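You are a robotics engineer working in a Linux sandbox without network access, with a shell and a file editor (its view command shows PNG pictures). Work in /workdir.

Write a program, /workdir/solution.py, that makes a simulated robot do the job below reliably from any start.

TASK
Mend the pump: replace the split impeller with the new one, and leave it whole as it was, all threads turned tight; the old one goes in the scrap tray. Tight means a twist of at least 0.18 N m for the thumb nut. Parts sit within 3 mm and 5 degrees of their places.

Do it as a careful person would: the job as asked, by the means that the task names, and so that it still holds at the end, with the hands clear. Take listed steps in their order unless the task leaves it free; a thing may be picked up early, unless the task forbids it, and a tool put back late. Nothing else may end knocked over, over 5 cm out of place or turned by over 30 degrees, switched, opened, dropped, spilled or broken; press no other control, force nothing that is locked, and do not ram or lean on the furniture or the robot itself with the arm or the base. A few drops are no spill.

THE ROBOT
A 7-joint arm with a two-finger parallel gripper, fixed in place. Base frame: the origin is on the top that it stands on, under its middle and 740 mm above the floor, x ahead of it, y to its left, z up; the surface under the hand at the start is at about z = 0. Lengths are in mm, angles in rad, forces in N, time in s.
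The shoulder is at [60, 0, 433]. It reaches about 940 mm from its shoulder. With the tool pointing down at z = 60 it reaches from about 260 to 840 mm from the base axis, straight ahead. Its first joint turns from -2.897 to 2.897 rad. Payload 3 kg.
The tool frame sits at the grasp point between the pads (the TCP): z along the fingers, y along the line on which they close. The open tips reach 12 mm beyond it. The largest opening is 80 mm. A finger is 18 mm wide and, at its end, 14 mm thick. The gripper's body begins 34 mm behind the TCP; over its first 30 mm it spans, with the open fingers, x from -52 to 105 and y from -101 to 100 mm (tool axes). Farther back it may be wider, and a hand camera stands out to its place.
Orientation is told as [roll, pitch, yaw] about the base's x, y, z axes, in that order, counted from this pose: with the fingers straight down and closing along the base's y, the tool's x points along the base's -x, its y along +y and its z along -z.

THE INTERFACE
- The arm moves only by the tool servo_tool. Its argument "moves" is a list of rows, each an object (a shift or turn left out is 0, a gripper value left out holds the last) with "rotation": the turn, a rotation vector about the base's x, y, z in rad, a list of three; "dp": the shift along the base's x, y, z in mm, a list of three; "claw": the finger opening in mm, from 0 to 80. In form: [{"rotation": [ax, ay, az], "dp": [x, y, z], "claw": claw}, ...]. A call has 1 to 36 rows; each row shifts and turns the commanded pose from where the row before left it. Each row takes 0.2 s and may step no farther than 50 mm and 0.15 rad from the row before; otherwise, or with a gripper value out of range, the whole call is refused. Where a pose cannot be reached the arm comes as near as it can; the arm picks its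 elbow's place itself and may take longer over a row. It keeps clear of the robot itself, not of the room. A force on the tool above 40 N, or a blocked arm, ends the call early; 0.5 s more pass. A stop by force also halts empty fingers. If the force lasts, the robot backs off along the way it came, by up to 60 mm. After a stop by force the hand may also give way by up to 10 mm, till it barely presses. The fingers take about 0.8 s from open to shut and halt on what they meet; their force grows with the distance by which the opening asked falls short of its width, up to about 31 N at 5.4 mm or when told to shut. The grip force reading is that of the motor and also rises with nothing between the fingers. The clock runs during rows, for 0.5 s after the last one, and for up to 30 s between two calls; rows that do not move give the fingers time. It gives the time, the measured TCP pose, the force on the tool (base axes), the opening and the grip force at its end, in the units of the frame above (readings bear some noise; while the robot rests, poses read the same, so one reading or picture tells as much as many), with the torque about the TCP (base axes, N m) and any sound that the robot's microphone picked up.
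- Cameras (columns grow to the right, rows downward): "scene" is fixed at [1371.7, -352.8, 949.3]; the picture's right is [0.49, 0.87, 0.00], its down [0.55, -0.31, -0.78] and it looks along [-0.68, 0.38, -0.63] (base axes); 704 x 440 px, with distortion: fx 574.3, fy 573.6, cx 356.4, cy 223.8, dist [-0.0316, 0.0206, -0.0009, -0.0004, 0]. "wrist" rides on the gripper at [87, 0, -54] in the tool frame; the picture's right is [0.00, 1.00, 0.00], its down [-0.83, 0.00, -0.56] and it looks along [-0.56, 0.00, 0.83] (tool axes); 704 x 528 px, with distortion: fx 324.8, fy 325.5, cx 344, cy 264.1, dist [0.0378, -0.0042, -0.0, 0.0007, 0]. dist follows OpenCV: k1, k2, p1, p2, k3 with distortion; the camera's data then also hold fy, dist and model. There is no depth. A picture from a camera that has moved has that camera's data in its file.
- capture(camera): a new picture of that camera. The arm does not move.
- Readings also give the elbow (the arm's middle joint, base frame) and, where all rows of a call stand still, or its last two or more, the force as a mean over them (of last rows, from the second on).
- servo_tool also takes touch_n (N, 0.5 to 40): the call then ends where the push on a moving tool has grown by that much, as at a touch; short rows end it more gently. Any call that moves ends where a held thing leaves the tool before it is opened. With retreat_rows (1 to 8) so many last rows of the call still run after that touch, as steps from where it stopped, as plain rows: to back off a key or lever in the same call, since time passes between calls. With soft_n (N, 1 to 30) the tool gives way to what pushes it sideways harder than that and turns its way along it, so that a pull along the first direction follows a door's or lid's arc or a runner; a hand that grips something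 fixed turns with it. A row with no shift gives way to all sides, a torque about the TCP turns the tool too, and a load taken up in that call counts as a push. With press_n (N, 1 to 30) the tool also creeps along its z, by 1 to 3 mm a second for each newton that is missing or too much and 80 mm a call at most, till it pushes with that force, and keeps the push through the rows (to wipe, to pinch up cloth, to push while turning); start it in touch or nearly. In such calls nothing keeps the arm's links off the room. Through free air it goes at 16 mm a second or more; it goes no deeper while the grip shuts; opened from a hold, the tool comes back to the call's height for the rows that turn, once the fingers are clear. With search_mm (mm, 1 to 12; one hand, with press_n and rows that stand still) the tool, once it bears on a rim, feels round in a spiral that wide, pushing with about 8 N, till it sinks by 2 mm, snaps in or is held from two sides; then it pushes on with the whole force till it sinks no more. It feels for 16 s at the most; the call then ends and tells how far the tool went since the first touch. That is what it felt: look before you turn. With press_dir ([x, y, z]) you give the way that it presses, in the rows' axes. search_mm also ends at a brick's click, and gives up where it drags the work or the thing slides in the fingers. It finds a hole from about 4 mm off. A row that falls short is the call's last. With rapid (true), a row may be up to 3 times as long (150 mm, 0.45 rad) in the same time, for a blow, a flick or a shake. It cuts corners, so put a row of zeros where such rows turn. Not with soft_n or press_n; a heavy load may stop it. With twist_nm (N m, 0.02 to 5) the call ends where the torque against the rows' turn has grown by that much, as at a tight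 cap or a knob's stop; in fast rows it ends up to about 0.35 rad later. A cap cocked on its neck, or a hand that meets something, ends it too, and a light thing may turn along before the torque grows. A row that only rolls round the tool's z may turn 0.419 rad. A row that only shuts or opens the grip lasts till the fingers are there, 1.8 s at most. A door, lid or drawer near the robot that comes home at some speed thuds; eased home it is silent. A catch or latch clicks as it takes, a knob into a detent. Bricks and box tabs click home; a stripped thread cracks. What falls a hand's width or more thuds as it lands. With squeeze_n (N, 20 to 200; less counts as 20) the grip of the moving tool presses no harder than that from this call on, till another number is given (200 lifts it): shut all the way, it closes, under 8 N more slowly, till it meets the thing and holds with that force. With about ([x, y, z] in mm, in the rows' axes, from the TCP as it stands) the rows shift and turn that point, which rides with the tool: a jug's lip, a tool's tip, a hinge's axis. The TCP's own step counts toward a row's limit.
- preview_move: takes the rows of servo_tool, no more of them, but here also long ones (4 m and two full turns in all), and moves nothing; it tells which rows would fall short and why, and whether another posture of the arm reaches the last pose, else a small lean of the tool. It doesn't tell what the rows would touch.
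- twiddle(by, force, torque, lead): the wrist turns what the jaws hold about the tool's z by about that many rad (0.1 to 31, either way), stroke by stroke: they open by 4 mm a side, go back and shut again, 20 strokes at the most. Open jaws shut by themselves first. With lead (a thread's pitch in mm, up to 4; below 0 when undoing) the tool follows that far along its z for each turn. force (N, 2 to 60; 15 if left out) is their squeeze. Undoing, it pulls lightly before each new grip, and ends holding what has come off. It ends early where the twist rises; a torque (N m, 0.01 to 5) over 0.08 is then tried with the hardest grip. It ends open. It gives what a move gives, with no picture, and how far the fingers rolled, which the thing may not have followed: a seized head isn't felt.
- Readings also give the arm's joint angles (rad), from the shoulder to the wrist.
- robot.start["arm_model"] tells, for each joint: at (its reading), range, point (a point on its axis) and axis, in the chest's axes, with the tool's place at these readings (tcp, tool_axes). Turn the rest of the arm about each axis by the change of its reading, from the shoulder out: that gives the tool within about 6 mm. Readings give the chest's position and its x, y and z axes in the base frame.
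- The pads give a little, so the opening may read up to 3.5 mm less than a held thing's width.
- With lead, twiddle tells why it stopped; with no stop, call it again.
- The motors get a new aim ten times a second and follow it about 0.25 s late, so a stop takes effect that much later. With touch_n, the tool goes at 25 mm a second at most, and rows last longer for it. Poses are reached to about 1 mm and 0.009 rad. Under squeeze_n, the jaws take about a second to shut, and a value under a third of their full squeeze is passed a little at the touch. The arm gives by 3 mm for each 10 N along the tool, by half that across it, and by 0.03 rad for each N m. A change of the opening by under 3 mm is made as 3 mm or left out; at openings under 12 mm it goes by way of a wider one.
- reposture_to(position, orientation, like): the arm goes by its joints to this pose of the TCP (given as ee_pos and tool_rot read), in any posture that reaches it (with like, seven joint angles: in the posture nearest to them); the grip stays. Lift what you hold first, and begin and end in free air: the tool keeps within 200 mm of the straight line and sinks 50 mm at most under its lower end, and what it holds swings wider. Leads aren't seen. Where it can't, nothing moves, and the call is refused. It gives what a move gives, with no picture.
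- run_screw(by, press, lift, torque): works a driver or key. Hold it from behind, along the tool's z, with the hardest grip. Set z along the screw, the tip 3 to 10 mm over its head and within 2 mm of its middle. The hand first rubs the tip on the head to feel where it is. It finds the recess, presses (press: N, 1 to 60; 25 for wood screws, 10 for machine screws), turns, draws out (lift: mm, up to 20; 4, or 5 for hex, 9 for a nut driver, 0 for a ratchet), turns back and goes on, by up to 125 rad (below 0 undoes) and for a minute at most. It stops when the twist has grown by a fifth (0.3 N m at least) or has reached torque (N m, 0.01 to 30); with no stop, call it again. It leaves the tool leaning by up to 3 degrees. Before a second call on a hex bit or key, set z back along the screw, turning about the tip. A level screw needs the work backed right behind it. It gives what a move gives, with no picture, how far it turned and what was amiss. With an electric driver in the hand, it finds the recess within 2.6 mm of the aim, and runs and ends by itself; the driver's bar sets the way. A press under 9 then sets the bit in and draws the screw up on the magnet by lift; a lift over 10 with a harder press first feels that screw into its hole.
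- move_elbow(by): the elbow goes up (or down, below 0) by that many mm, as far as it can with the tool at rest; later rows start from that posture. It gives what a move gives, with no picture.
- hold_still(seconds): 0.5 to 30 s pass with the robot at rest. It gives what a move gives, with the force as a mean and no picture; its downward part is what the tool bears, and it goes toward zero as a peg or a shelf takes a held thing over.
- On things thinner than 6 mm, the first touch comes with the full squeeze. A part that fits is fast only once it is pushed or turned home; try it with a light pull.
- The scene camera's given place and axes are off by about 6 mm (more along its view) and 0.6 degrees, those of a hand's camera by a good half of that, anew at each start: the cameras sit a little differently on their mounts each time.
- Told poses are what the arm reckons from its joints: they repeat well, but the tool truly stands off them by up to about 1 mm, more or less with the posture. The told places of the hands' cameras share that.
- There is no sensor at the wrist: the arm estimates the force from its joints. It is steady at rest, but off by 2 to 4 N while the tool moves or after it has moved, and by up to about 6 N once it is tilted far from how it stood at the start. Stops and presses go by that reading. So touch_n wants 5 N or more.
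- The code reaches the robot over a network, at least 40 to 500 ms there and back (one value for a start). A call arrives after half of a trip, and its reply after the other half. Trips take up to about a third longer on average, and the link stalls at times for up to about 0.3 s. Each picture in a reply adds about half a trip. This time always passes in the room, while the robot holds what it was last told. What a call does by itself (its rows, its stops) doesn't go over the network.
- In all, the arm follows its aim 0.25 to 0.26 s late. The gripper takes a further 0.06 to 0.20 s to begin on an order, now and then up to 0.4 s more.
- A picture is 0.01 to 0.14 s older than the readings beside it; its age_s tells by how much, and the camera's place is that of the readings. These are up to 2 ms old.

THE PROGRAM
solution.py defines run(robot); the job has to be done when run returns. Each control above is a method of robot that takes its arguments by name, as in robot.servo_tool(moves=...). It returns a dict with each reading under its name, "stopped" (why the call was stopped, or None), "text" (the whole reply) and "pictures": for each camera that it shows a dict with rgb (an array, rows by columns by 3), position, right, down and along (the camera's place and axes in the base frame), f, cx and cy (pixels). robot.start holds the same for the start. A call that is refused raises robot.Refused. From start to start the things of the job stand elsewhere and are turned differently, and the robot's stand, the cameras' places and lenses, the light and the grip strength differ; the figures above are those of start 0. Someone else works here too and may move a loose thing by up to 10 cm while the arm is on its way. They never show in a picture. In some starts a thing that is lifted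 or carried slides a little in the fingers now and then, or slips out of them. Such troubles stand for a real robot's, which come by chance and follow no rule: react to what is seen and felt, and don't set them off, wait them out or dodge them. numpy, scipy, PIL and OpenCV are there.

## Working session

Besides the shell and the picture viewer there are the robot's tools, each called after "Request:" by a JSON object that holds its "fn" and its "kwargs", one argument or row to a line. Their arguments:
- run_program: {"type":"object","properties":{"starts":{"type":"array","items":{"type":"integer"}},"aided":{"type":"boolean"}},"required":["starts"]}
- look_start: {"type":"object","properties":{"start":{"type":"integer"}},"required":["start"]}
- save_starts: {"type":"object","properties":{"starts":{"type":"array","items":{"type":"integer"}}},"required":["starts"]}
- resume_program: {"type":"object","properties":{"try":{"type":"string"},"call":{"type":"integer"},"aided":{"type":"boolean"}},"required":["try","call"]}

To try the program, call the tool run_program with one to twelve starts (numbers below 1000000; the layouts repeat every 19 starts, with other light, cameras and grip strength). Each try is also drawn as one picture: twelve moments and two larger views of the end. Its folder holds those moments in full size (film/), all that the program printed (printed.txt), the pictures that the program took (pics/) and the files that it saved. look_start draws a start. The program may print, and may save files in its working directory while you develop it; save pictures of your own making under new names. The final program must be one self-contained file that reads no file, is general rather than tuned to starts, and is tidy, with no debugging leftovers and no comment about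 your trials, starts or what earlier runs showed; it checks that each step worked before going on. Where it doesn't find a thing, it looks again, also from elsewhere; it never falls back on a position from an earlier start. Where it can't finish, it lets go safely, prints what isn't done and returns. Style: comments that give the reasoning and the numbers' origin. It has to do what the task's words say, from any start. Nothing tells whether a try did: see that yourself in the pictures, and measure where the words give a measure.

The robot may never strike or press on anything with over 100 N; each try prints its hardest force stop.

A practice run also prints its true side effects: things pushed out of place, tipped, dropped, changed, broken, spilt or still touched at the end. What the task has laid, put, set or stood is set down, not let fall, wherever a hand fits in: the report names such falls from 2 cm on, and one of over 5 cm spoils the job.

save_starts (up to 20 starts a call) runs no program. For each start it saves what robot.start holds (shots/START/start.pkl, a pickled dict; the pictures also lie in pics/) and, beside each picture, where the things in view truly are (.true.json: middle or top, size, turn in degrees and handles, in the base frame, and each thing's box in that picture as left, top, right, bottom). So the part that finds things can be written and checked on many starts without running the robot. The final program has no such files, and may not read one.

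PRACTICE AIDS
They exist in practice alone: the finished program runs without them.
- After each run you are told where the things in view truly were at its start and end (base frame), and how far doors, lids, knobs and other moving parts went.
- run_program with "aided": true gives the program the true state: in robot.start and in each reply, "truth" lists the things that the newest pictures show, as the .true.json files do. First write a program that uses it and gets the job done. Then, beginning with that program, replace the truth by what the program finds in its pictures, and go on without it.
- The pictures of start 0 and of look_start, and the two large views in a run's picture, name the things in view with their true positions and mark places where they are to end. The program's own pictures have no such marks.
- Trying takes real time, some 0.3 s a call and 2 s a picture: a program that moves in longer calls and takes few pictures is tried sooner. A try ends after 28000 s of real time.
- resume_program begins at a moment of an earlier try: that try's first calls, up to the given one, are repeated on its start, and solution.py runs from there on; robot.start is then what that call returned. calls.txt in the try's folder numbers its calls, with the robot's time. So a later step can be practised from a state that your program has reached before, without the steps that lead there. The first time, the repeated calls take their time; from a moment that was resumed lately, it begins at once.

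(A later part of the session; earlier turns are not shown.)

View /workdir/dev/m.png

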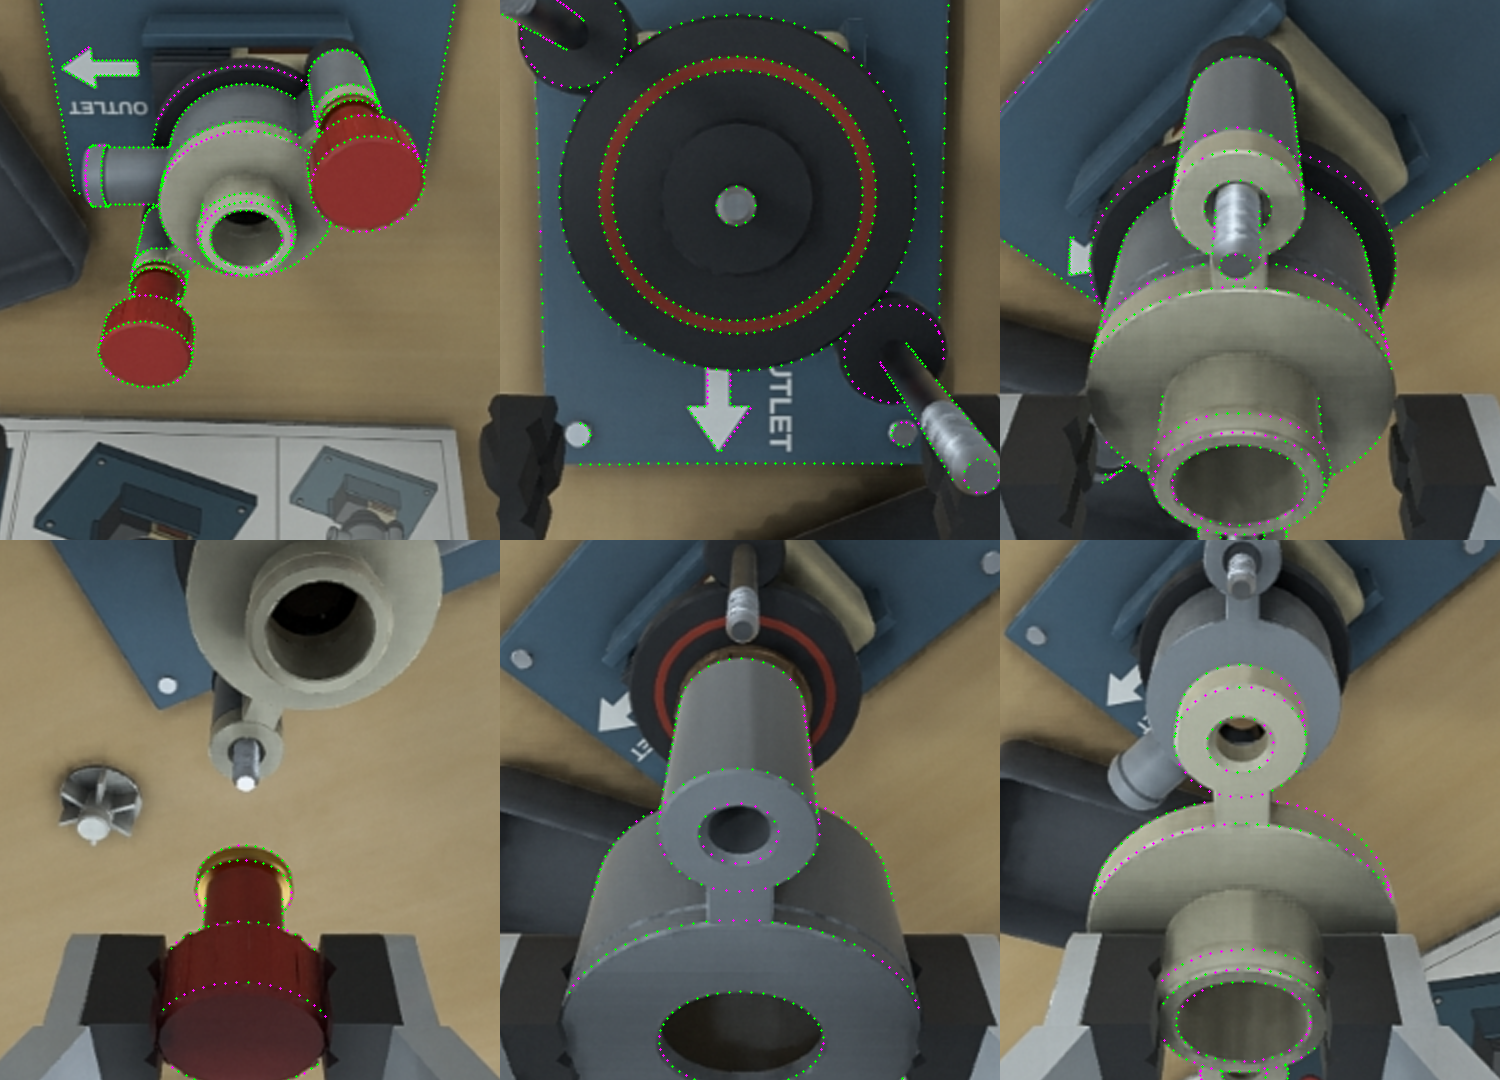

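```bash
cd /workdir; ls; ls src dev runs shots; cat src/10_geometry.py
```

```text
dev
pics
runs
shots
solution.py
src
start0
dev:
dims.py
lib.py
m.png
m2.png
meas.py
mont.py
ov.py
scene0.png
scene1.png
short.sh
wrist0.png
wrist1.png

runs:
002_start0
003_start0
004_start0
005_start0
006_start0
007_start0
008_start0
009_start0
010_start0
011_start0
012_start0
013_start15

shots:
0
1
10
11
12
13
14
15
16
17
18
2
3
4
5
6
7
8
9

src:
10_geometry.py
import cv2
import numpy as np
from scipy import ndimage
from scipy.spatial.transform import Rotation

# --------------------------------------------------------------------------
# Poses are 4 x 4 matrices; lengths are in mm and angles in rad.
# --------------------------------------------------------------------------

DEG = np.pi / 180
FINGERS_DOWN = np.diag([-1.0, 1.0, -1.0, 1.0])  # the tool at roll = pitch = yaw = 0


def pose(position=(0, 0, 0), turn=(0, 0, 0)):
    """The pose with this origin and this rotation vector."""
    T = np.eye(4)
    T[:3, :3] = cv2.Rodrigues(np.array(turn, float))[0]
    T[:3, 3] = position
    return T


def upright(x=0.0, y=0.0, z=0.0, yaw=0.0):
    return pose((x, y, z), (0, 0, yaw))


def inverse(T):
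    return np.linalg.inv(T)


def apply(T, points):
    return np.asarray(points, float) @ T[:3, :3].T + T[:3, 3]


def turn_of(T):
    return Rotation.from_matrix(T[:3, :3]).as_rotvec()


def yaw_of(T):
    return np.arctan2(T[1, 0], T[0, 0])


def tilt_of(T):
    return np.arccos(np.clip(T[2, 2], -1, 1))


def wrap(angle, period=2 * np.pi):
    return (angle + period / 2) % period - period / 2


def shifted(T, shift):
    """T moved along the base's axes."""
    return pose(shift) @ T


def raised(T, by):
    return shifted(T, (0, 0, by))


def nudged(T, step, centre=(0, 0, 0)):
    """T shifted by step[:3] and turned by step[3:] about its point `centre`, in the outer axes."""
    at = apply(T, centre)
    return pose(at + step[:3], step[3:6]) @ pose(-at) @ T


def gap(A, B):
    """The distance between two poses' origins on the table's plane."""
    return np.hypot(*(A[:2, 3] - B[:2, 3]))


# --------------------------------------------------------------------------
# Shapes: every part is a few cylinders and boxes, plus lines on its faces.
# --------------------------------------------------------------------------

def circle(radius, z, x=0.0, y=0.0):
    """Points about 1.5 mm apart on a level circle, and their tangents."""
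    a = np.linspace(0, 2 * np.pi, int(np.clip(4.1 * radius, 12, 100)), endpoint=False)
    c, s = np.cos(a), np.sin(a)
    return np.c_[x + radius * c, y + radius * s, z + 0 * a], np.c_[-s, c, 0 * a]


def line(a, b):
    """Points about 1.5 mm apart on a line (40 at most), and their tangents."""
    a, b = np.array(a, float), np.array(b, float)
    length = np.linalg.norm(b - a)
    n = int(np.clip(length / 1.53, 1, 40))
    t = (np.arange(n) + 0.5) / n
    return a + np.outer(t, b - a), np.tile((b - a) / length, (n, 1))


def outline(corners, z):
    """The sides of a level polygon."""
    return [line((*a, z), (*b, z)) for a, b in zip(corners, corners[1:] + corners[:1])]


class Solid:
    """A box or a cylinder round its own z. `edges` names those that show in pictures:
    t(op), b(ottom), s(ides)."""

    def __init__(self, round_, frame, half, edges, colour):
        self.round, self.frame, self.half = round_, frame, np.array(half, float)
        self.edges, self.colour, self.back = edges, colour, inverse(frame)

    def curves(self, eye):
        """Its edges as seen from `eye`: (points, tangents) in the part's frame."""
        a, b, h = self.half
        ends = [z for key, z in (('t', h), ('b', -h)) if key in self.edges]
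        if self.round:
            found = [circle(a, z) for z in ends]
            x, y, _ = apply(self.back, eye)
            spread = np.arccos(min(1.0, a / max(np.hypot(x, y), 1e-6)))
            posts = [(a * np.cos(t), a * np.sin(t)) for t in np.arctan2(y, x) + np.array([-spread, spread])]
        else:
            posts = [(a, b), (-a, b), (-a, -b), (a, -b)]
            found = [side for z in ends for side in outline(posts, z)]
        if 's' in self.edges:
            found += [line((*post, -h), (*post, h)) for post in posts]
        return [(apply(self.frame, P), D @ self.frame[:3, :3].T) for P, D in found]

    def hides(self, eye, points):
        """Which points lie behind or inside it. It is shrunk a little, so as not to hide its own edges."""
        o, d = apply(self.back, eye), (points - eye) @ self.back[:3, :3].T + 1e-9
        half = self.half - 0.15
        t1, t2 = (-half - o) / d, (half - o) / d
        enter, leave = np.minimum(t1, t2), np.maximum(t1, t2)
        if self.round:
            a, b = (d[:, :2] ** 2).sum(1), d[:, :2] @ o[:2]
            root = np.sqrt(np.maximum(b * b - a * (o[:2] @ o[:2] - half[0] ** 2), 0))
            enter[:, 0], leave[:, 0] = (-b - root) / a, (-b + root) / a
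        return np.maximum(enter.max(1), 0) < np.minimum(leave.min(1), 1)

    def distance(self, points):
        """Signed distance of points in the part's frame from its surface."""
        q = np.abs(points @ self.back[:3, :3].T + self.back[:3, 3])
        if self.round:
            q[..., 0], q[..., 1] = np.hypot(q[..., 0], q[..., 1]), -1e6
        q -= self.half
        return np.linalg.norm(np.maximum(q, 0), axis=-1) + np.minimum(q.max(-1), 0)

    def skin(self, step):
        """Points about `step` apart on its surface, its edges included."""
        grid = np.stack(np.meshgrid(*[np.linspace(-1, 1, int(np.ceil(2 * h / step)) + 1) for h in self.half]), -1)
        P = grid.reshape(-1, 3)
        P = P[np.abs(P).max(1) > 0.999]
        if self.round:  # draw each square of the grid in to a circle
            P[:, :2] *= (np.abs(P[:, :2]).max(1) / np.maximum(np.hypot(P[:, 0], P[:, 1]), 1e-9))[:, None]
        return apply(self.frame, P * self.half)


def cylinder(radius, z0, z1, at=np.eye(4), edges='tbs', colour=None):
    return Solid(True, at @ upright(z=(z0 + z1) / 2), (radius, radius, (z1 - z0) / 2), edges, colour)


def box(low, high, at=np.eye(4), edges='tbs', colour=None):
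    low, high = np.array(low, float), np.array(high, float)
    return Solid(False, at @ pose((low + high) / 2), (high - low) / 2, edges, colour)


class Shape:
    def __init__(self, solids, marks=()):
        self.solids, self.marks = list(solids), list(marks)

    def at(self, T):
        return Shape([Solid(s.round, T @ s.frame, s.half, s.edges, s.colour) for s in self.solids],
                     [(apply(T, P), D @ T[:3, :3].T) for P, D in self.marks])

    def __add__(self, other):
        return Shape(self.solids + other.solids, self.marks + other.marks)

    def curves(self, eye):
        found = self.marks + [c for s in self.solids if s.edges for c in s.curves(eye)]
        return np.vstack([P for P, _ in found]), np.vstack([D for _, D in found])

    def hides(self, eye, points):
        hidden = np.zeros(len(points), bool)
        for s in self.solids:
            hidden |= s.hides(eye, points)
        return hidden

    def distance(self, points):
        return np.min([s.distance(points) for s in self.solids], axis=0)

    def skin(self, step):
        return np.vstack([s.skin(step) for s in self.solids])


NOTHING = Shape([])
```

```bash
cd /workdir; cat dev/dims.py; cat dev/lib.py; cat dev/mont.py; cat dev/short.sh; cat dev/ov.py
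```

```text
import sys, pickle, json, glob
exec(open('src/10_geometry.py').read())
sys.path.insert(0,'dev'); from lib import rot_of
from scipy.optimize import least_squares
D0=dict(px=78.1,py=53.1,pz=8.,sx=69.,sy=44.5,sr=3.7,sz=8.5, ay=-6.,a0=44.,a1=62.,a2=74.,aw=3.,ah=8.,
 fr=30.,fz=70.,f0=63.,r0=21.3,r1=23.3,rz=70.2,br=12.7,bz=73.,shr=3.,shz=87.,SR=40.,sbr=9.3,sbz=70.,sb0=63.,str=3.,stz=113.,tr=2.2,tz=114.5,
 cr=25.,ch=26.,chr=11.,lr=8.5,lhr=4.3,l0=0.1,caw=3.,caz=26.,orr=9.,oz=12.,obr=10.,ob0=42.,ob1=49.,
 vr=25.,vh=4.1,er=8.5,eh=6.,ehr=4.3,vaw=3.,vah=4.1,pr=12.5,pbr=13.2,pb0=17.,ph=21.,pir=10.,
 ir=18.,ih=2.,vw=1.,vz=12.,vl=18.,hr=7.,hz=22.,
 nfr=8.,nfz=2.5,nsr=6.5,nk0=18.,nkr=12.8,nh=32.)
D0.update(px=80.,py=55.,pz=9.,sx=70.,sy=45.,sr=3.4,sz=11.5,ay=-6.1,a0=44.8,a1=63.2,a2=76.3,aw=3.1,ah=9.,fr=32.,r0=22.2,r1=24.4,rz=70.4,shz=86.4,sbr=9.,tr=2.,tz=115.,cr=26.,chr=12.,lr=9.,lhr=4.5,caw=4.,oz=13.,obr=9.8,ob0=44.5,ob1=49.5,vr=26.,vh=6.,er=9.,ehr=4.5,vaw=4.,vah=6.,pr=12.5,pbr=13.5,pb0=16.,ptr=12.5,ih=3.,vz=13.7,nfr=8.7,nfz=2.,nsr=7.,nk0=21.,nkr=13.,lbr=3.4)
def models(d):
    class o: pass
    o.__dict__ ; [setattr(o,k,v) for k,v in d.items()]
    ears=[upright(yaw=a)@upright(o.SR) for a in (45*DEG,225*DEG)]
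    arms=[upright(yaw=a) for a in (45*DEG,225*DEG)]
    motor=Shape([box((-o.px,-o.py,0),(o.px,o.py,o.pz),edges='t'), box((-37,-31,8),(37,31,25),edges=''), box((-36,-25,8),(34,25,50),edges=''),
      cylinder(o.fr,o.f0,o.fz,edges='t'), cylinder(o.br,70,o.bz,edges=''), cylinder(o.shr,73,o.shz,edges='t')]
      +[s for e in ears for s in (cylinder(o.sbr,o.sb0,o.sbz,e,edges='t'),cylinder(o.str,70,o.stz,e,edges='s'),cylinder(o.tr,110,o.tz,e,edges='t'))],
      [circle(o.sr,o.sz,x*o.sx,y*o.sy) for x in(-1,1) for y in (-1,1)]+[circle(o.r0,o.rz),circle(o.r1,o.rz)]
      +outline([(o.a0,o.ay-o.aw),(o.a1,o.ay-o.aw),(o.a1,o.ay-o.ah),(o.a2,o.ay),(o.a1,o.ay+o.ah),(o.a1,o.ay+o.aw),(o.a0,o.ay+o.aw)],o.pz+.1))
    out=pose((0,0,o.oz),(0,90*DEG,0))
    chamber=Shape([cylinder(o.cr,0,o.ch),cylinder(o.orr,20,o.ob0,out,edges='s'),cylinder(o.obr,o.ob0,o.ob1,out)]
      +[cylinder(o.lr,o.l0,o.ch,e) for e in ears]+[box((26,-o.caw,0),(31.5,o.caw,o.caz),a,edges='') for a in arms],
      [circle(o.chr,o.ch)]+[circle(o.lhr,o.ch,*e[:2,3]) for e in ears])
    cover=Shape([cylinder(o.vr,0,o.vh),cylinder(o.pr,2,o.pb0,edges='s'),cylinder(o.pbr,o.pb0,o.pb0+2,edges='t'),cylinder(o.ptr,17,o.ph,edges='t')]
      +[cylinder(o.er,0,o.eh,e) for e in ears]+[box((26,-o.vaw,0),(31.5,o.vaw,o.vah),a,edges='') for a in arms],
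      [circle(o.pir,o.ph)]+[circle(o.ehr,o.eh,*e[:2,3]) for e in ears])
    imp=Shape([cylinder(o.ir,0,o.ih,edges='tb'),cylinder(o.hr,1,o.hz,edges='ts')]+[box((5,-o.vw,1),(o.vl,o.vw,o.vz),upright(yaw=k*60*DEG),edges='t') for k in range(6)])
    nut=Shape([cylinder(o.nfr,0,o.nfz,edges='tb'),cylinder(o.nsr,1,o.nk0+1,edges='s'),cylinder(o.nkr,o.nk0,o.nh)])
    return dict(motor=motor,chamber=chamber,cover=cover,imp=imp,nut=nut)
def fingers(w):
    return Shape([box((-12,w/2-1,-12),(12,w/2+17,14),upright(yaw=a)) for a in (0,np.pi)]+[box((-14,w/2+2,-45),(14,w/2+34,-8),upright(yaw=a)) for a in (0,np.pi)])
class V:
    def __init__(s,f,w):
        d=pickle.load(open('runs/'+f+'.pkl','rb')); s.pic=p=d['pic']; s.name=f
        s.cam=np.eye(4); s.cam[:3,:3]=Rotation.from_matrix(np.array([p['right'],p['down'],p['along']]).T).as_matrix(); s.cam[:3,3]=p['position']
        s.tool=np.eye(4); s.tool[:3,:3]=rot_of(d['tool_rot']); s.tool[:3,3]=d['ee_pos']; s.fing=fingers(w).at(s.tool)
        s.im=cv2.GaussianBlur(p['rgb'].astype(np.float32),(0,0),.6)
    def proj(s,P,cam):
        p=s.pic; q=apply(inverse(cam),P); x,y=q[:,0]/q[:,2],q[:,1]/q[:,2]; k1,k2,p1,p2,k3=p['dist']; r=x*x+y*y; g=1+k1*r+k2*r*r+k3*r**3
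        return np.c_[p['f']*(x*g+2*p1*x*y+p2*(r+2*x*x))+p['cx'], p['fy']*(y*g+p1*(r+2*y*y)+2*p2*x*y)+p['cy']]
def search(v,uv,n,R):
    t=np.arange(-R-1,R+1.01,.5); tg=np.c_[-n[:,1],n[:,0]]; pr=0
    for k in(-1,0,1):
        g=(uv[:,None]+t[None,:,None]*n[:,None]+k*tg[:,None]).astype(np.float32); pr=pr+cv2.remap(v.im,g[...,0],g[...,1],cv2.INTER_LINEAR)/3
    G=np.linalg.norm(pr[:,2:]-pr[:,:-2],axis=2); t=t[1:-1]
    pk=(G[:,1:-1]>=G[:,2:])&(G[:,1:-1]>=G[:,:-2]); S=pk*np.sqrt(G[:,1:-1])*np.exp(-.5*(t[1:-1]/(.7*R))**2); j=S.argmax(1)+1; i=np.arange(len(j))
    a,b,c=G[i,j-1],G[i,j],G[i,j+1]; return t[j]+.25*(a-c)/np.minimum(a-2*b+c,-1e-6), b*(S.max(1)>0)
# scenes: list of (view, [(model, posekey)])
E=28.284
poses=dict(pump=upright(550,145),coverT=upright(480,19),chT=upright(600,-10),impT=upright(421,57,0,112*DEG),impT2=upright(421,57,0,112*DEG),n1=upright(470,-60),n2=upright(532,-60))
I=np.eye(4)
M=[('motor','pump',I)]; CH=[('chamber','pump',upright(z=70))]; CO=[('cover','pump',upright(z=96))]; NU=[('nut','pump',upright(E,E,102)),('nut','pump',upright(-E,-E,102))]; IM=[('imp','pump',upright(z=73))]
S=[(V(f'002_start0/my_p{i}',80),M+CH+CO+NU) for i in range(5)]+[(V('002_start0/my_imp',80),[('imp','impT',I)])]
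S+=[(V(f'005_start0/my_{k}',44),M+CH+CO) for k in('p0','p1','p4')]+[(V('006_start0/my_c0',50),M+CH+CO)]
S+=[(V(f'006_start0/my_{k}',w),M+CH) for k,w in(('k0',50),('k1',50),('k2',75))]+[(V('006_start0/my_c4',50),[('cover','coverT',I)])]
S+=[(V('007_start0/my_c0',75),M+CH),(V('007_start0/my_c4',70),[('chamber','chT',I)]),(V('007_start0/my_k0',70),M+IM),(V('007_start0/my_k1',70),M+IM),(V('007_start0/my_k2',35),M+IM)]
S+=[(V(f'008_start0/my_s{i}',60),M+([('chamber','chT',I)] if i==2 else [])) for i in range(3)]+[(V(f'008_start0/my_i{i}',35),[('imp','impT2',I)]) for i in range(2)]
S+=[(V('004_start0/my_lift',25),[('nut','nh',I)]),(V('007_start0/my_c3',50),[('chamber','chh',I)]),(V('006_start0/my_c3',25),[('cover','coh',I)])]
poses['nh']=upright(520.7,115.8,142.3); poses['chh']=upright(549.6,144.3,144.4); poses['coh']=upright(549,144.5,166)
HELD=('nh','chh','coh')
dk=list(D0); pk=list(poses); nv=len(S)
FIX=dict(ch=.1,ph=.1,hz=.1,nh=.1,fz=.1,SR=.05)
sig=np.r_[[FIX.get(k,1.5) for k in dk],[2,2,4,.004,.004,.004],np.concatenate([[3,3,1,.02,.02,.05] if k in HELD else [3,3,.01,1e-5,1e-5,.1] for k in pk]),np.tile([.3,.3,.3,.0007,.0007,.0007],nv)]
def unpack(x):
    x=x*sig; n=len(dk); d={k:D0[k]+x[i] for i,k in enumerate(dk)}; mount=pose(x[n:n+3],x[n+3:n+6]); n+=6
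    ps={k:nudged(poses[k],x[n+6*i:n+6*i+6]) for i,k in enumerate(pk)}; n+=6*len(pk)
    return d,[nudged(v.cam@mount,x[n+6*i:n+6*i+6]) for i,(v,_) in enumerate(S)],ps
def shapes(x):
    d,cams,ps=unpack(x); m=models(d); out=[]
    for (v,items) in S:
        sh=NOTHING
        for a,b,c in items: sh=sh+m[a].at(ps[b]@c)
        out.append(sh)
    return out,cams
x=np.zeros(len(sig)); x[len(dk):len(dk)+6]=np.array([1.06,.2,-5.7,-.0035,-.002,-.0014])/sig[len(dk):len(dk)+6]
for it,R in enumerate([4,3,2,2,1.5,1.5]):
    shs,cams=shapes(x); obs=[]
    for (v,_),sh,cam in zip(S,shs,cams):
        P,T=sh.curves(cam[:3,3]); uv=v.proj(P,cam); t=v.proj(P+.1*T,cam)-uv; L=np.linalg.norm(t,axis=1); n=np.c_[t[:,1],-t[:,0]]/L[:,None]
        ok=~(sh+v.fing).hides(cam[:3,3],P)&(uv>6).all(1)&(uv<[698,522]).all(1)&(L>.03)
        off,g=search(v,uv[ok],n[ok],R); obs.append((ok,uv[ok]+off[:,None]*n[ok],n[ok],np.clip((g-3)/10,0,1),P,uv))
    def res(x,only=None):
        shs,cams=shapes(x); out=[]
        for (v,_),sh,cam,(ok,m,n,w,P0,_) in zip(S,shs,cams,obs):
            P=sh.curves(cam[:3,3])[0]
            if len(P)!=len(P0): P=P0
            out.append(((v.proj(P[ok],cam)-m)*n).sum(1))
        return np.concatenate(out)
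    r0=res(x); w0=np.concatenate([o[3] for o in obs]); J=np.zeros((len(r0),len(x)),np.float32)
    nb=len(x)-6*nv; idx=np.concatenate([[i]*len(o[3]) for i,o in enumerate(obs)])
    for j in range(nb): e=x.copy(); e[j]+=1e-3; J[:,j]=(res(e)-r0)/1e-3
    for j in range(6):
        e=x.copy(); e[nb+j::6]+=1e-3; dd=(res(e)-r0)/1e-3; J[np.arange(len(r0)),nb+6*idx+j]=dd
    dx=np.zeros(len(x))
    for k in range(6):
        r=r0+J@dx; w=w0/(1+(r/(R/3))**2)**2/1.0; dx=-np.linalg.solve((J.T*w)@J+np.eye(len(x)),(J.T*w)@r0+x)
    x+=dx; print(it,len(r0),np.median(np.abs(r)))
d,cams,ps=unpack(x); print({k:round(float(v),2) for k,v in d.items()}); n=len(dk); print('mount',(x*sig)[n:n+6].round(4)); print({k:(p[:3,3].round(2),round(yaw_of(p)/DEG,2)) for k,p in ps.items()}); print((x*sig)[-6*nv:].reshape(-1,6)[:,:3].round(2).std(0))
ims=[]
for i in [2,20,9,24,25,26]:
    v=S[i][0]; ok,m,n,w,P,uv=obs[i]; im=cv2.resize(v.pic['rgb'][:,:,::-1],None,fx=2,fy=2,interpolation=cv2.INTER_CUBIC)
    for p,q,ww in zip(uv[ok],m,w): cv2.circle(im,tuple(((p+.5)*2-.5).round().astype(int)),1,(0,255,0) if np.linalg.norm(p-q)<.7 and ww>.2 else (255,0,255),-1)
    ims.append(im[320:860,440:940])
cv2.imwrite('dev/m.png',np.vstack([np.hstack(ims[i:i+3]) for i in (0,3)]))
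import numpy as np, cv2, time, pickle
from scipy.spatial.transform import Rotation as Rot
R0 = np.diag([-1., 1., -1.])
def rot_of(rpy): return Rot.from_euler('xyz', rpy).as_matrix() @ R0
def down(yaw, pitch=0., roll=0.): return rot_of([roll, pitch, yaw])
class Arm:
    def __init__(s, robot):
        s.r = robot; s.last = robot.start; s.n = 0
    @property
    def p(s): return np.array(s.last['ee_pos'], float)
    @property
    def R(s): return rot_of(s.last['tool_rot'])
    def call(s, name, show=True, **kw):
        out = getattr(s.r, name)(**kw)
        if 'ee_pos' in out: s.last = out
        if show: print('>>', name, {k: v for k, v in kw.items() if k != 'moves'}, len(kw.get('moves', [])), '|', ' ; '.join(l for l in out['text'].split('\n') if not l.startswith(('chest', 'elbow', 'joint angles', 'joints allow'))).replace('contact_force','F').replace('grip_width','w').replace('grasp_force','gf'))
        return out
    def go(s, p, R=None, claw=None, step=40., astep=0.14, still=0, **kw):
        p = np.array(p, float); R = s.R if R is None else R
        dp = p - s.p; rv = Rot.from_matrix(R @ s.R.T).as_rotvec()
        n = max(1, int(np.ceil(max(np.linalg.norm(dp) / step, np.linalg.norm(rv) / astep))))
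        row = {'dp': list(dp / n), 'rotation': list(rv / n)}
        if claw is not None: row['claw'] = claw
        rows = [row] * n + [{'dp': [0, 0, 0]}] * still
        while rows:
            out = s.call('servo_tool', moves=rows[:36], **kw); rows = rows[36:]
            if out['stopped']: break
        return out
    def claw(s, w, **kw): return s.call('servo_tool', moves=[{'claw': w}], **kw)
    def snap(s, name, cam='wrist'):
        out = s.r.capture(camera=cam)
        pic = out['pictures'][cam]
        cv2.imwrite(f'my_{name}.png', pic['rgb'][:, :, ::-1])
        pickle.dump({'pic': pic, 'ee_pos': s.last['ee_pos'], 'tool_rot': s.last['tool_rot'], 'truth': out.get('truth')}, open(f'my_{name}.pkl', 'wb'))
        return out
    def look(s, target, dist, yaw, pitch, name):
        R = down(yaw, pitch)
        al = R @ np.array([-0.56, 0, 0.83]); cam = np.array(target) - al * dist
        s.go(cam - R @ np.array([87, 0, -54.]), R, still=2)
        return s.snap(name)

    def truth(s, names=None):
        out = s.r.capture(camera='wrist')
        for t in out.get('truth', []):
            if names is None or any(n in t['name'] for n in names): print('   T', t['name'], t.get('centre'), 'yaw', t['yaw'], 'tilt', t.get('tilt'), t.get('foot_top_z'))
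        return out.get('truth', [])

    def rows(s, rows, **kw): return s.call('servo_tool', moves=rows, **kw)
    def must(s, *a, **k):
        o = s.go(*a, **k)
        if o['stopped'] or 'out of reach' in o['text']: raise SystemExit('stopped')
        return o
    def spin(s, ang, dz=0., claw=None, pre=(), post=(), **kw):
        n = int(np.ceil(abs(ang) / 0.41))
        return s.rows(list(pre) + [{'rotation': [0, 0, ang / n], 'dp': [0, 0, dz / n]}] * n + list(post), **kw)
    def setdown(s, xy, z, claw):
        s.must([*xy, s.p[2]]); s.must([*xy, z + 8])
        o = s.go([*xy, z - 4], touch_n=10, step=2)
        s.claw(claw); s.must(s.p + [0, 0, 60])
import sys, cv2, numpy as np
# usage: mont.py out cols scale [x0,y0,x1,y1|-] files...
out, cols, sc, crop = sys.argv[1], int(sys.argv[2]), float(sys.argv[3]), sys.argv[4]
ims=[]
for f in sys.argv[5:]:
    im=cv2.imread(f)
    if crop!='-':
        x0,y0,x1,y1=map(int,crop.split(',')); im=im[y0:y1,x0:x1]
    im=cv2.resize(im,None,fx=sc,fy=sc,interpolation=cv2.INTER_CUBIC if sc>1 else cv2.INTER_AREA)
    cv2.putText(im,'/'.join(f.split('/')[-2:])[-34:],(5,15),0,0.5,(0,255,255),1); ims.append(im)
h=max(i.shape[0] for i in ims); w=max(i.shape[1] for i in ims)
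ims=[cv2.copyMakeBorder(i,0,h-i.shape[0],0,w-i.shape[1],cv2.BORDER_CONSTANT) for i in ims]
while len(ims)%cols: ims.append(np.zeros_like(ims[0]))
cv2.imwrite(out,np.vstack([np.hstack(ims[r:r+cols]) for r in range(0,len(ims),cols)]))
sed -e 's/>> servo_tool//; s/mean force[^;]*;//; s/ee_pos: //; s/tool_rot: //; s/the commanded pose now.*//' "$@" | cut -c1-220
import pickle, numpy as np, cv2, sys
sys.path.insert(0,'dev'); from lib import rot_of
def proj(pic,P):
    Rm=np.array([pic['right'],pic['down'],pic['along']]); q=(np.asarray(P,float)-pic['position'])@Rm.T
    x,y=q[...,0]/q[...,2],q[...,1]/q[...,2]; k1,k2,p1,p2,k3=pic['dist']; r=x*x+y*y; g=1+k1*r+k2*r*r+k3*r**3
    return np.stack([pic['f']*(x*g+2*p1*x*y+p2*(r+2*x*x))+pic['cx'], pic['fy']*(y*g+p1*(r+2*y*y)+2*p2*x*y)+pic['cy']],-1)
def box(im,pic,lo,hi,R,p,S,col):
    C=np.array([[x,y,z] for x in (lo[0],hi[0]) for y in (lo[1],hi[1]) for z in (lo[2],hi[2])])@R.T+p
    u=((proj(pic,C)+.5)*S-.5).astype(int)
    for i in range(8):
        for b in (1,2,4):
            if not i&b: cv2.line(im,tuple(u[i]),tuple(u[i|b]),col,1,cv2.LINE_AA)
if __name__=='__main__':
  ims=[]
  for i in range(3):
    d=pickle.load(open(f'runs/013_start15/my_h{i}.pkl','rb')); pic=d['pic']; S=2
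    im=cv2.resize(pic['rgb'][:,:,::-1],None,fx=S,fy=S,interpolation=cv2.INTER_CUBIC)
    R=rot_of(d['tool_rot']); p=np.array(d['ee_pos'])
    box(im,pic,[-32,-102,-104],[32,102,-36],R,p,S,(0,0,255))
    box(im,pic,[60,-22,-85],[106,22,-34],R,p,S,(0,255,0))
    box(im,pic,[-53,-22,-85],[-30,22,-40],R,p,S,(255,0,0))
    box(im,pic,[-9,40,-10],[9,54,12],R,p,S,(255,0,255))
    ims.append(im[:,250:950])
  cv2.imwrite('dev/m.png',np.hstack(ims))
```

View /workdir/start0/pics/000_scene.png

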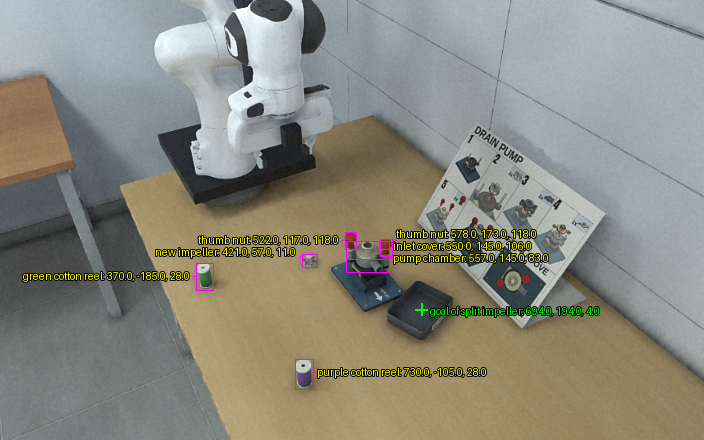

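View /workdir/start0/pics/000_wrist.png

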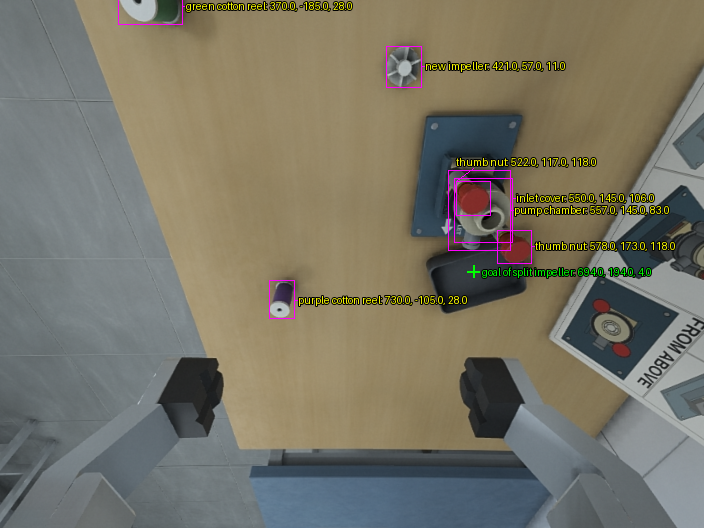

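```bash
cd /workdir; ls shots/0 shots/0/pics; python3 -c "
import json,glob
d=json.load(open(glob.glob('shots/3/pics/*scene*.true.json')[0]))
print(json.dumps(d)[:3500])
"; python3 dev/mont.py dev/m.png 4 0.7 - $(for i in 0 1 2 3 4 5 6 7 8 9 10 11 12 13 14 15 16 17 18; do ls shots/$i/pics/*scene.png; done)
```

```text
shots/0:
pics
start.pkl

shots/0/pics:
000_scene.json
000_scene.png
000_scene.true.json
000_wrist.json
000_wrist.png
000_wrist.true.json
{"time_s": 0.0, "things": [{"name": "new impeller", "centre": [82.0, 553.0, 11.0], "size": [36.0, 36.0, 22.0], "yaw": -170.0, "tilt": 0, "foot_top_z": [0.0, 22.0], "box": [385, 287, 407, 306]}, {"name": "pump chamber", "centre": [150.0, 496.0, 83.0], "size": [87.0, 74.0, 26.0], "yaw": 45.0, "tilt": 0, "foot_top_z": [70.0, 96.0], "box": [318, 256, 375, 291]}, {"name": "inlet cover", "centre": [145.0, 491.0, 106.0], "size": [74.0, 74.0, 21.0], "yaw": 45.0, "tilt": 0, "foot_top_z": [96.0, 117.0], "box": [318, 245, 375, 271]}, {"name": "thumb nut", "centre": [145.0, 531.0, 118.0], "size": [26.0, 26.0, 32.0], "yaw": 45.0, "tilt": 0, "foot_top_z": [102.0, 134.0], "box": [360, 242, 378, 267]}, {"name": "thumb nut", "centre": [145.0, 451.0, 118.0], "size": [26.0, 26.0, 32.0], "yaw": 45.0, "tilt": 0, "foot_top_z": [102.0, 134.0], "box": [314, 230, 332, 254]}, {"name": "split impeller", "centre": [145.0, 491.0, 84.0], "size": [36.0, 36.0, 22.0], "yaw": 45.0, "tilt": 0, "foot_top_z": [73.0, 95.0]}, {"name": "scrap tray", "top": [221.0, 657.0, 4.0], "size": [116.0, 86.0], "yaw": 91.0}, {"name": "purple cotton reel", "centre": [449.0, 442.0, 28.0], "size": [30.0, 30.0, 55.0], "yaw": 44.0, "tilt": 0, "foot_top_z": [0.0, 55.0], "box": [180, 391, 211, 441]}, {"name": "scrap tray", "centre": [221.0, 657.0, 15.0], "size": [130.0, 100.0, 30.0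], "yaw": 91.0, "tilt": 0, "foot_top_z": [0.0, 30.0], "box": [370, 325, 478, 407]}]}
```

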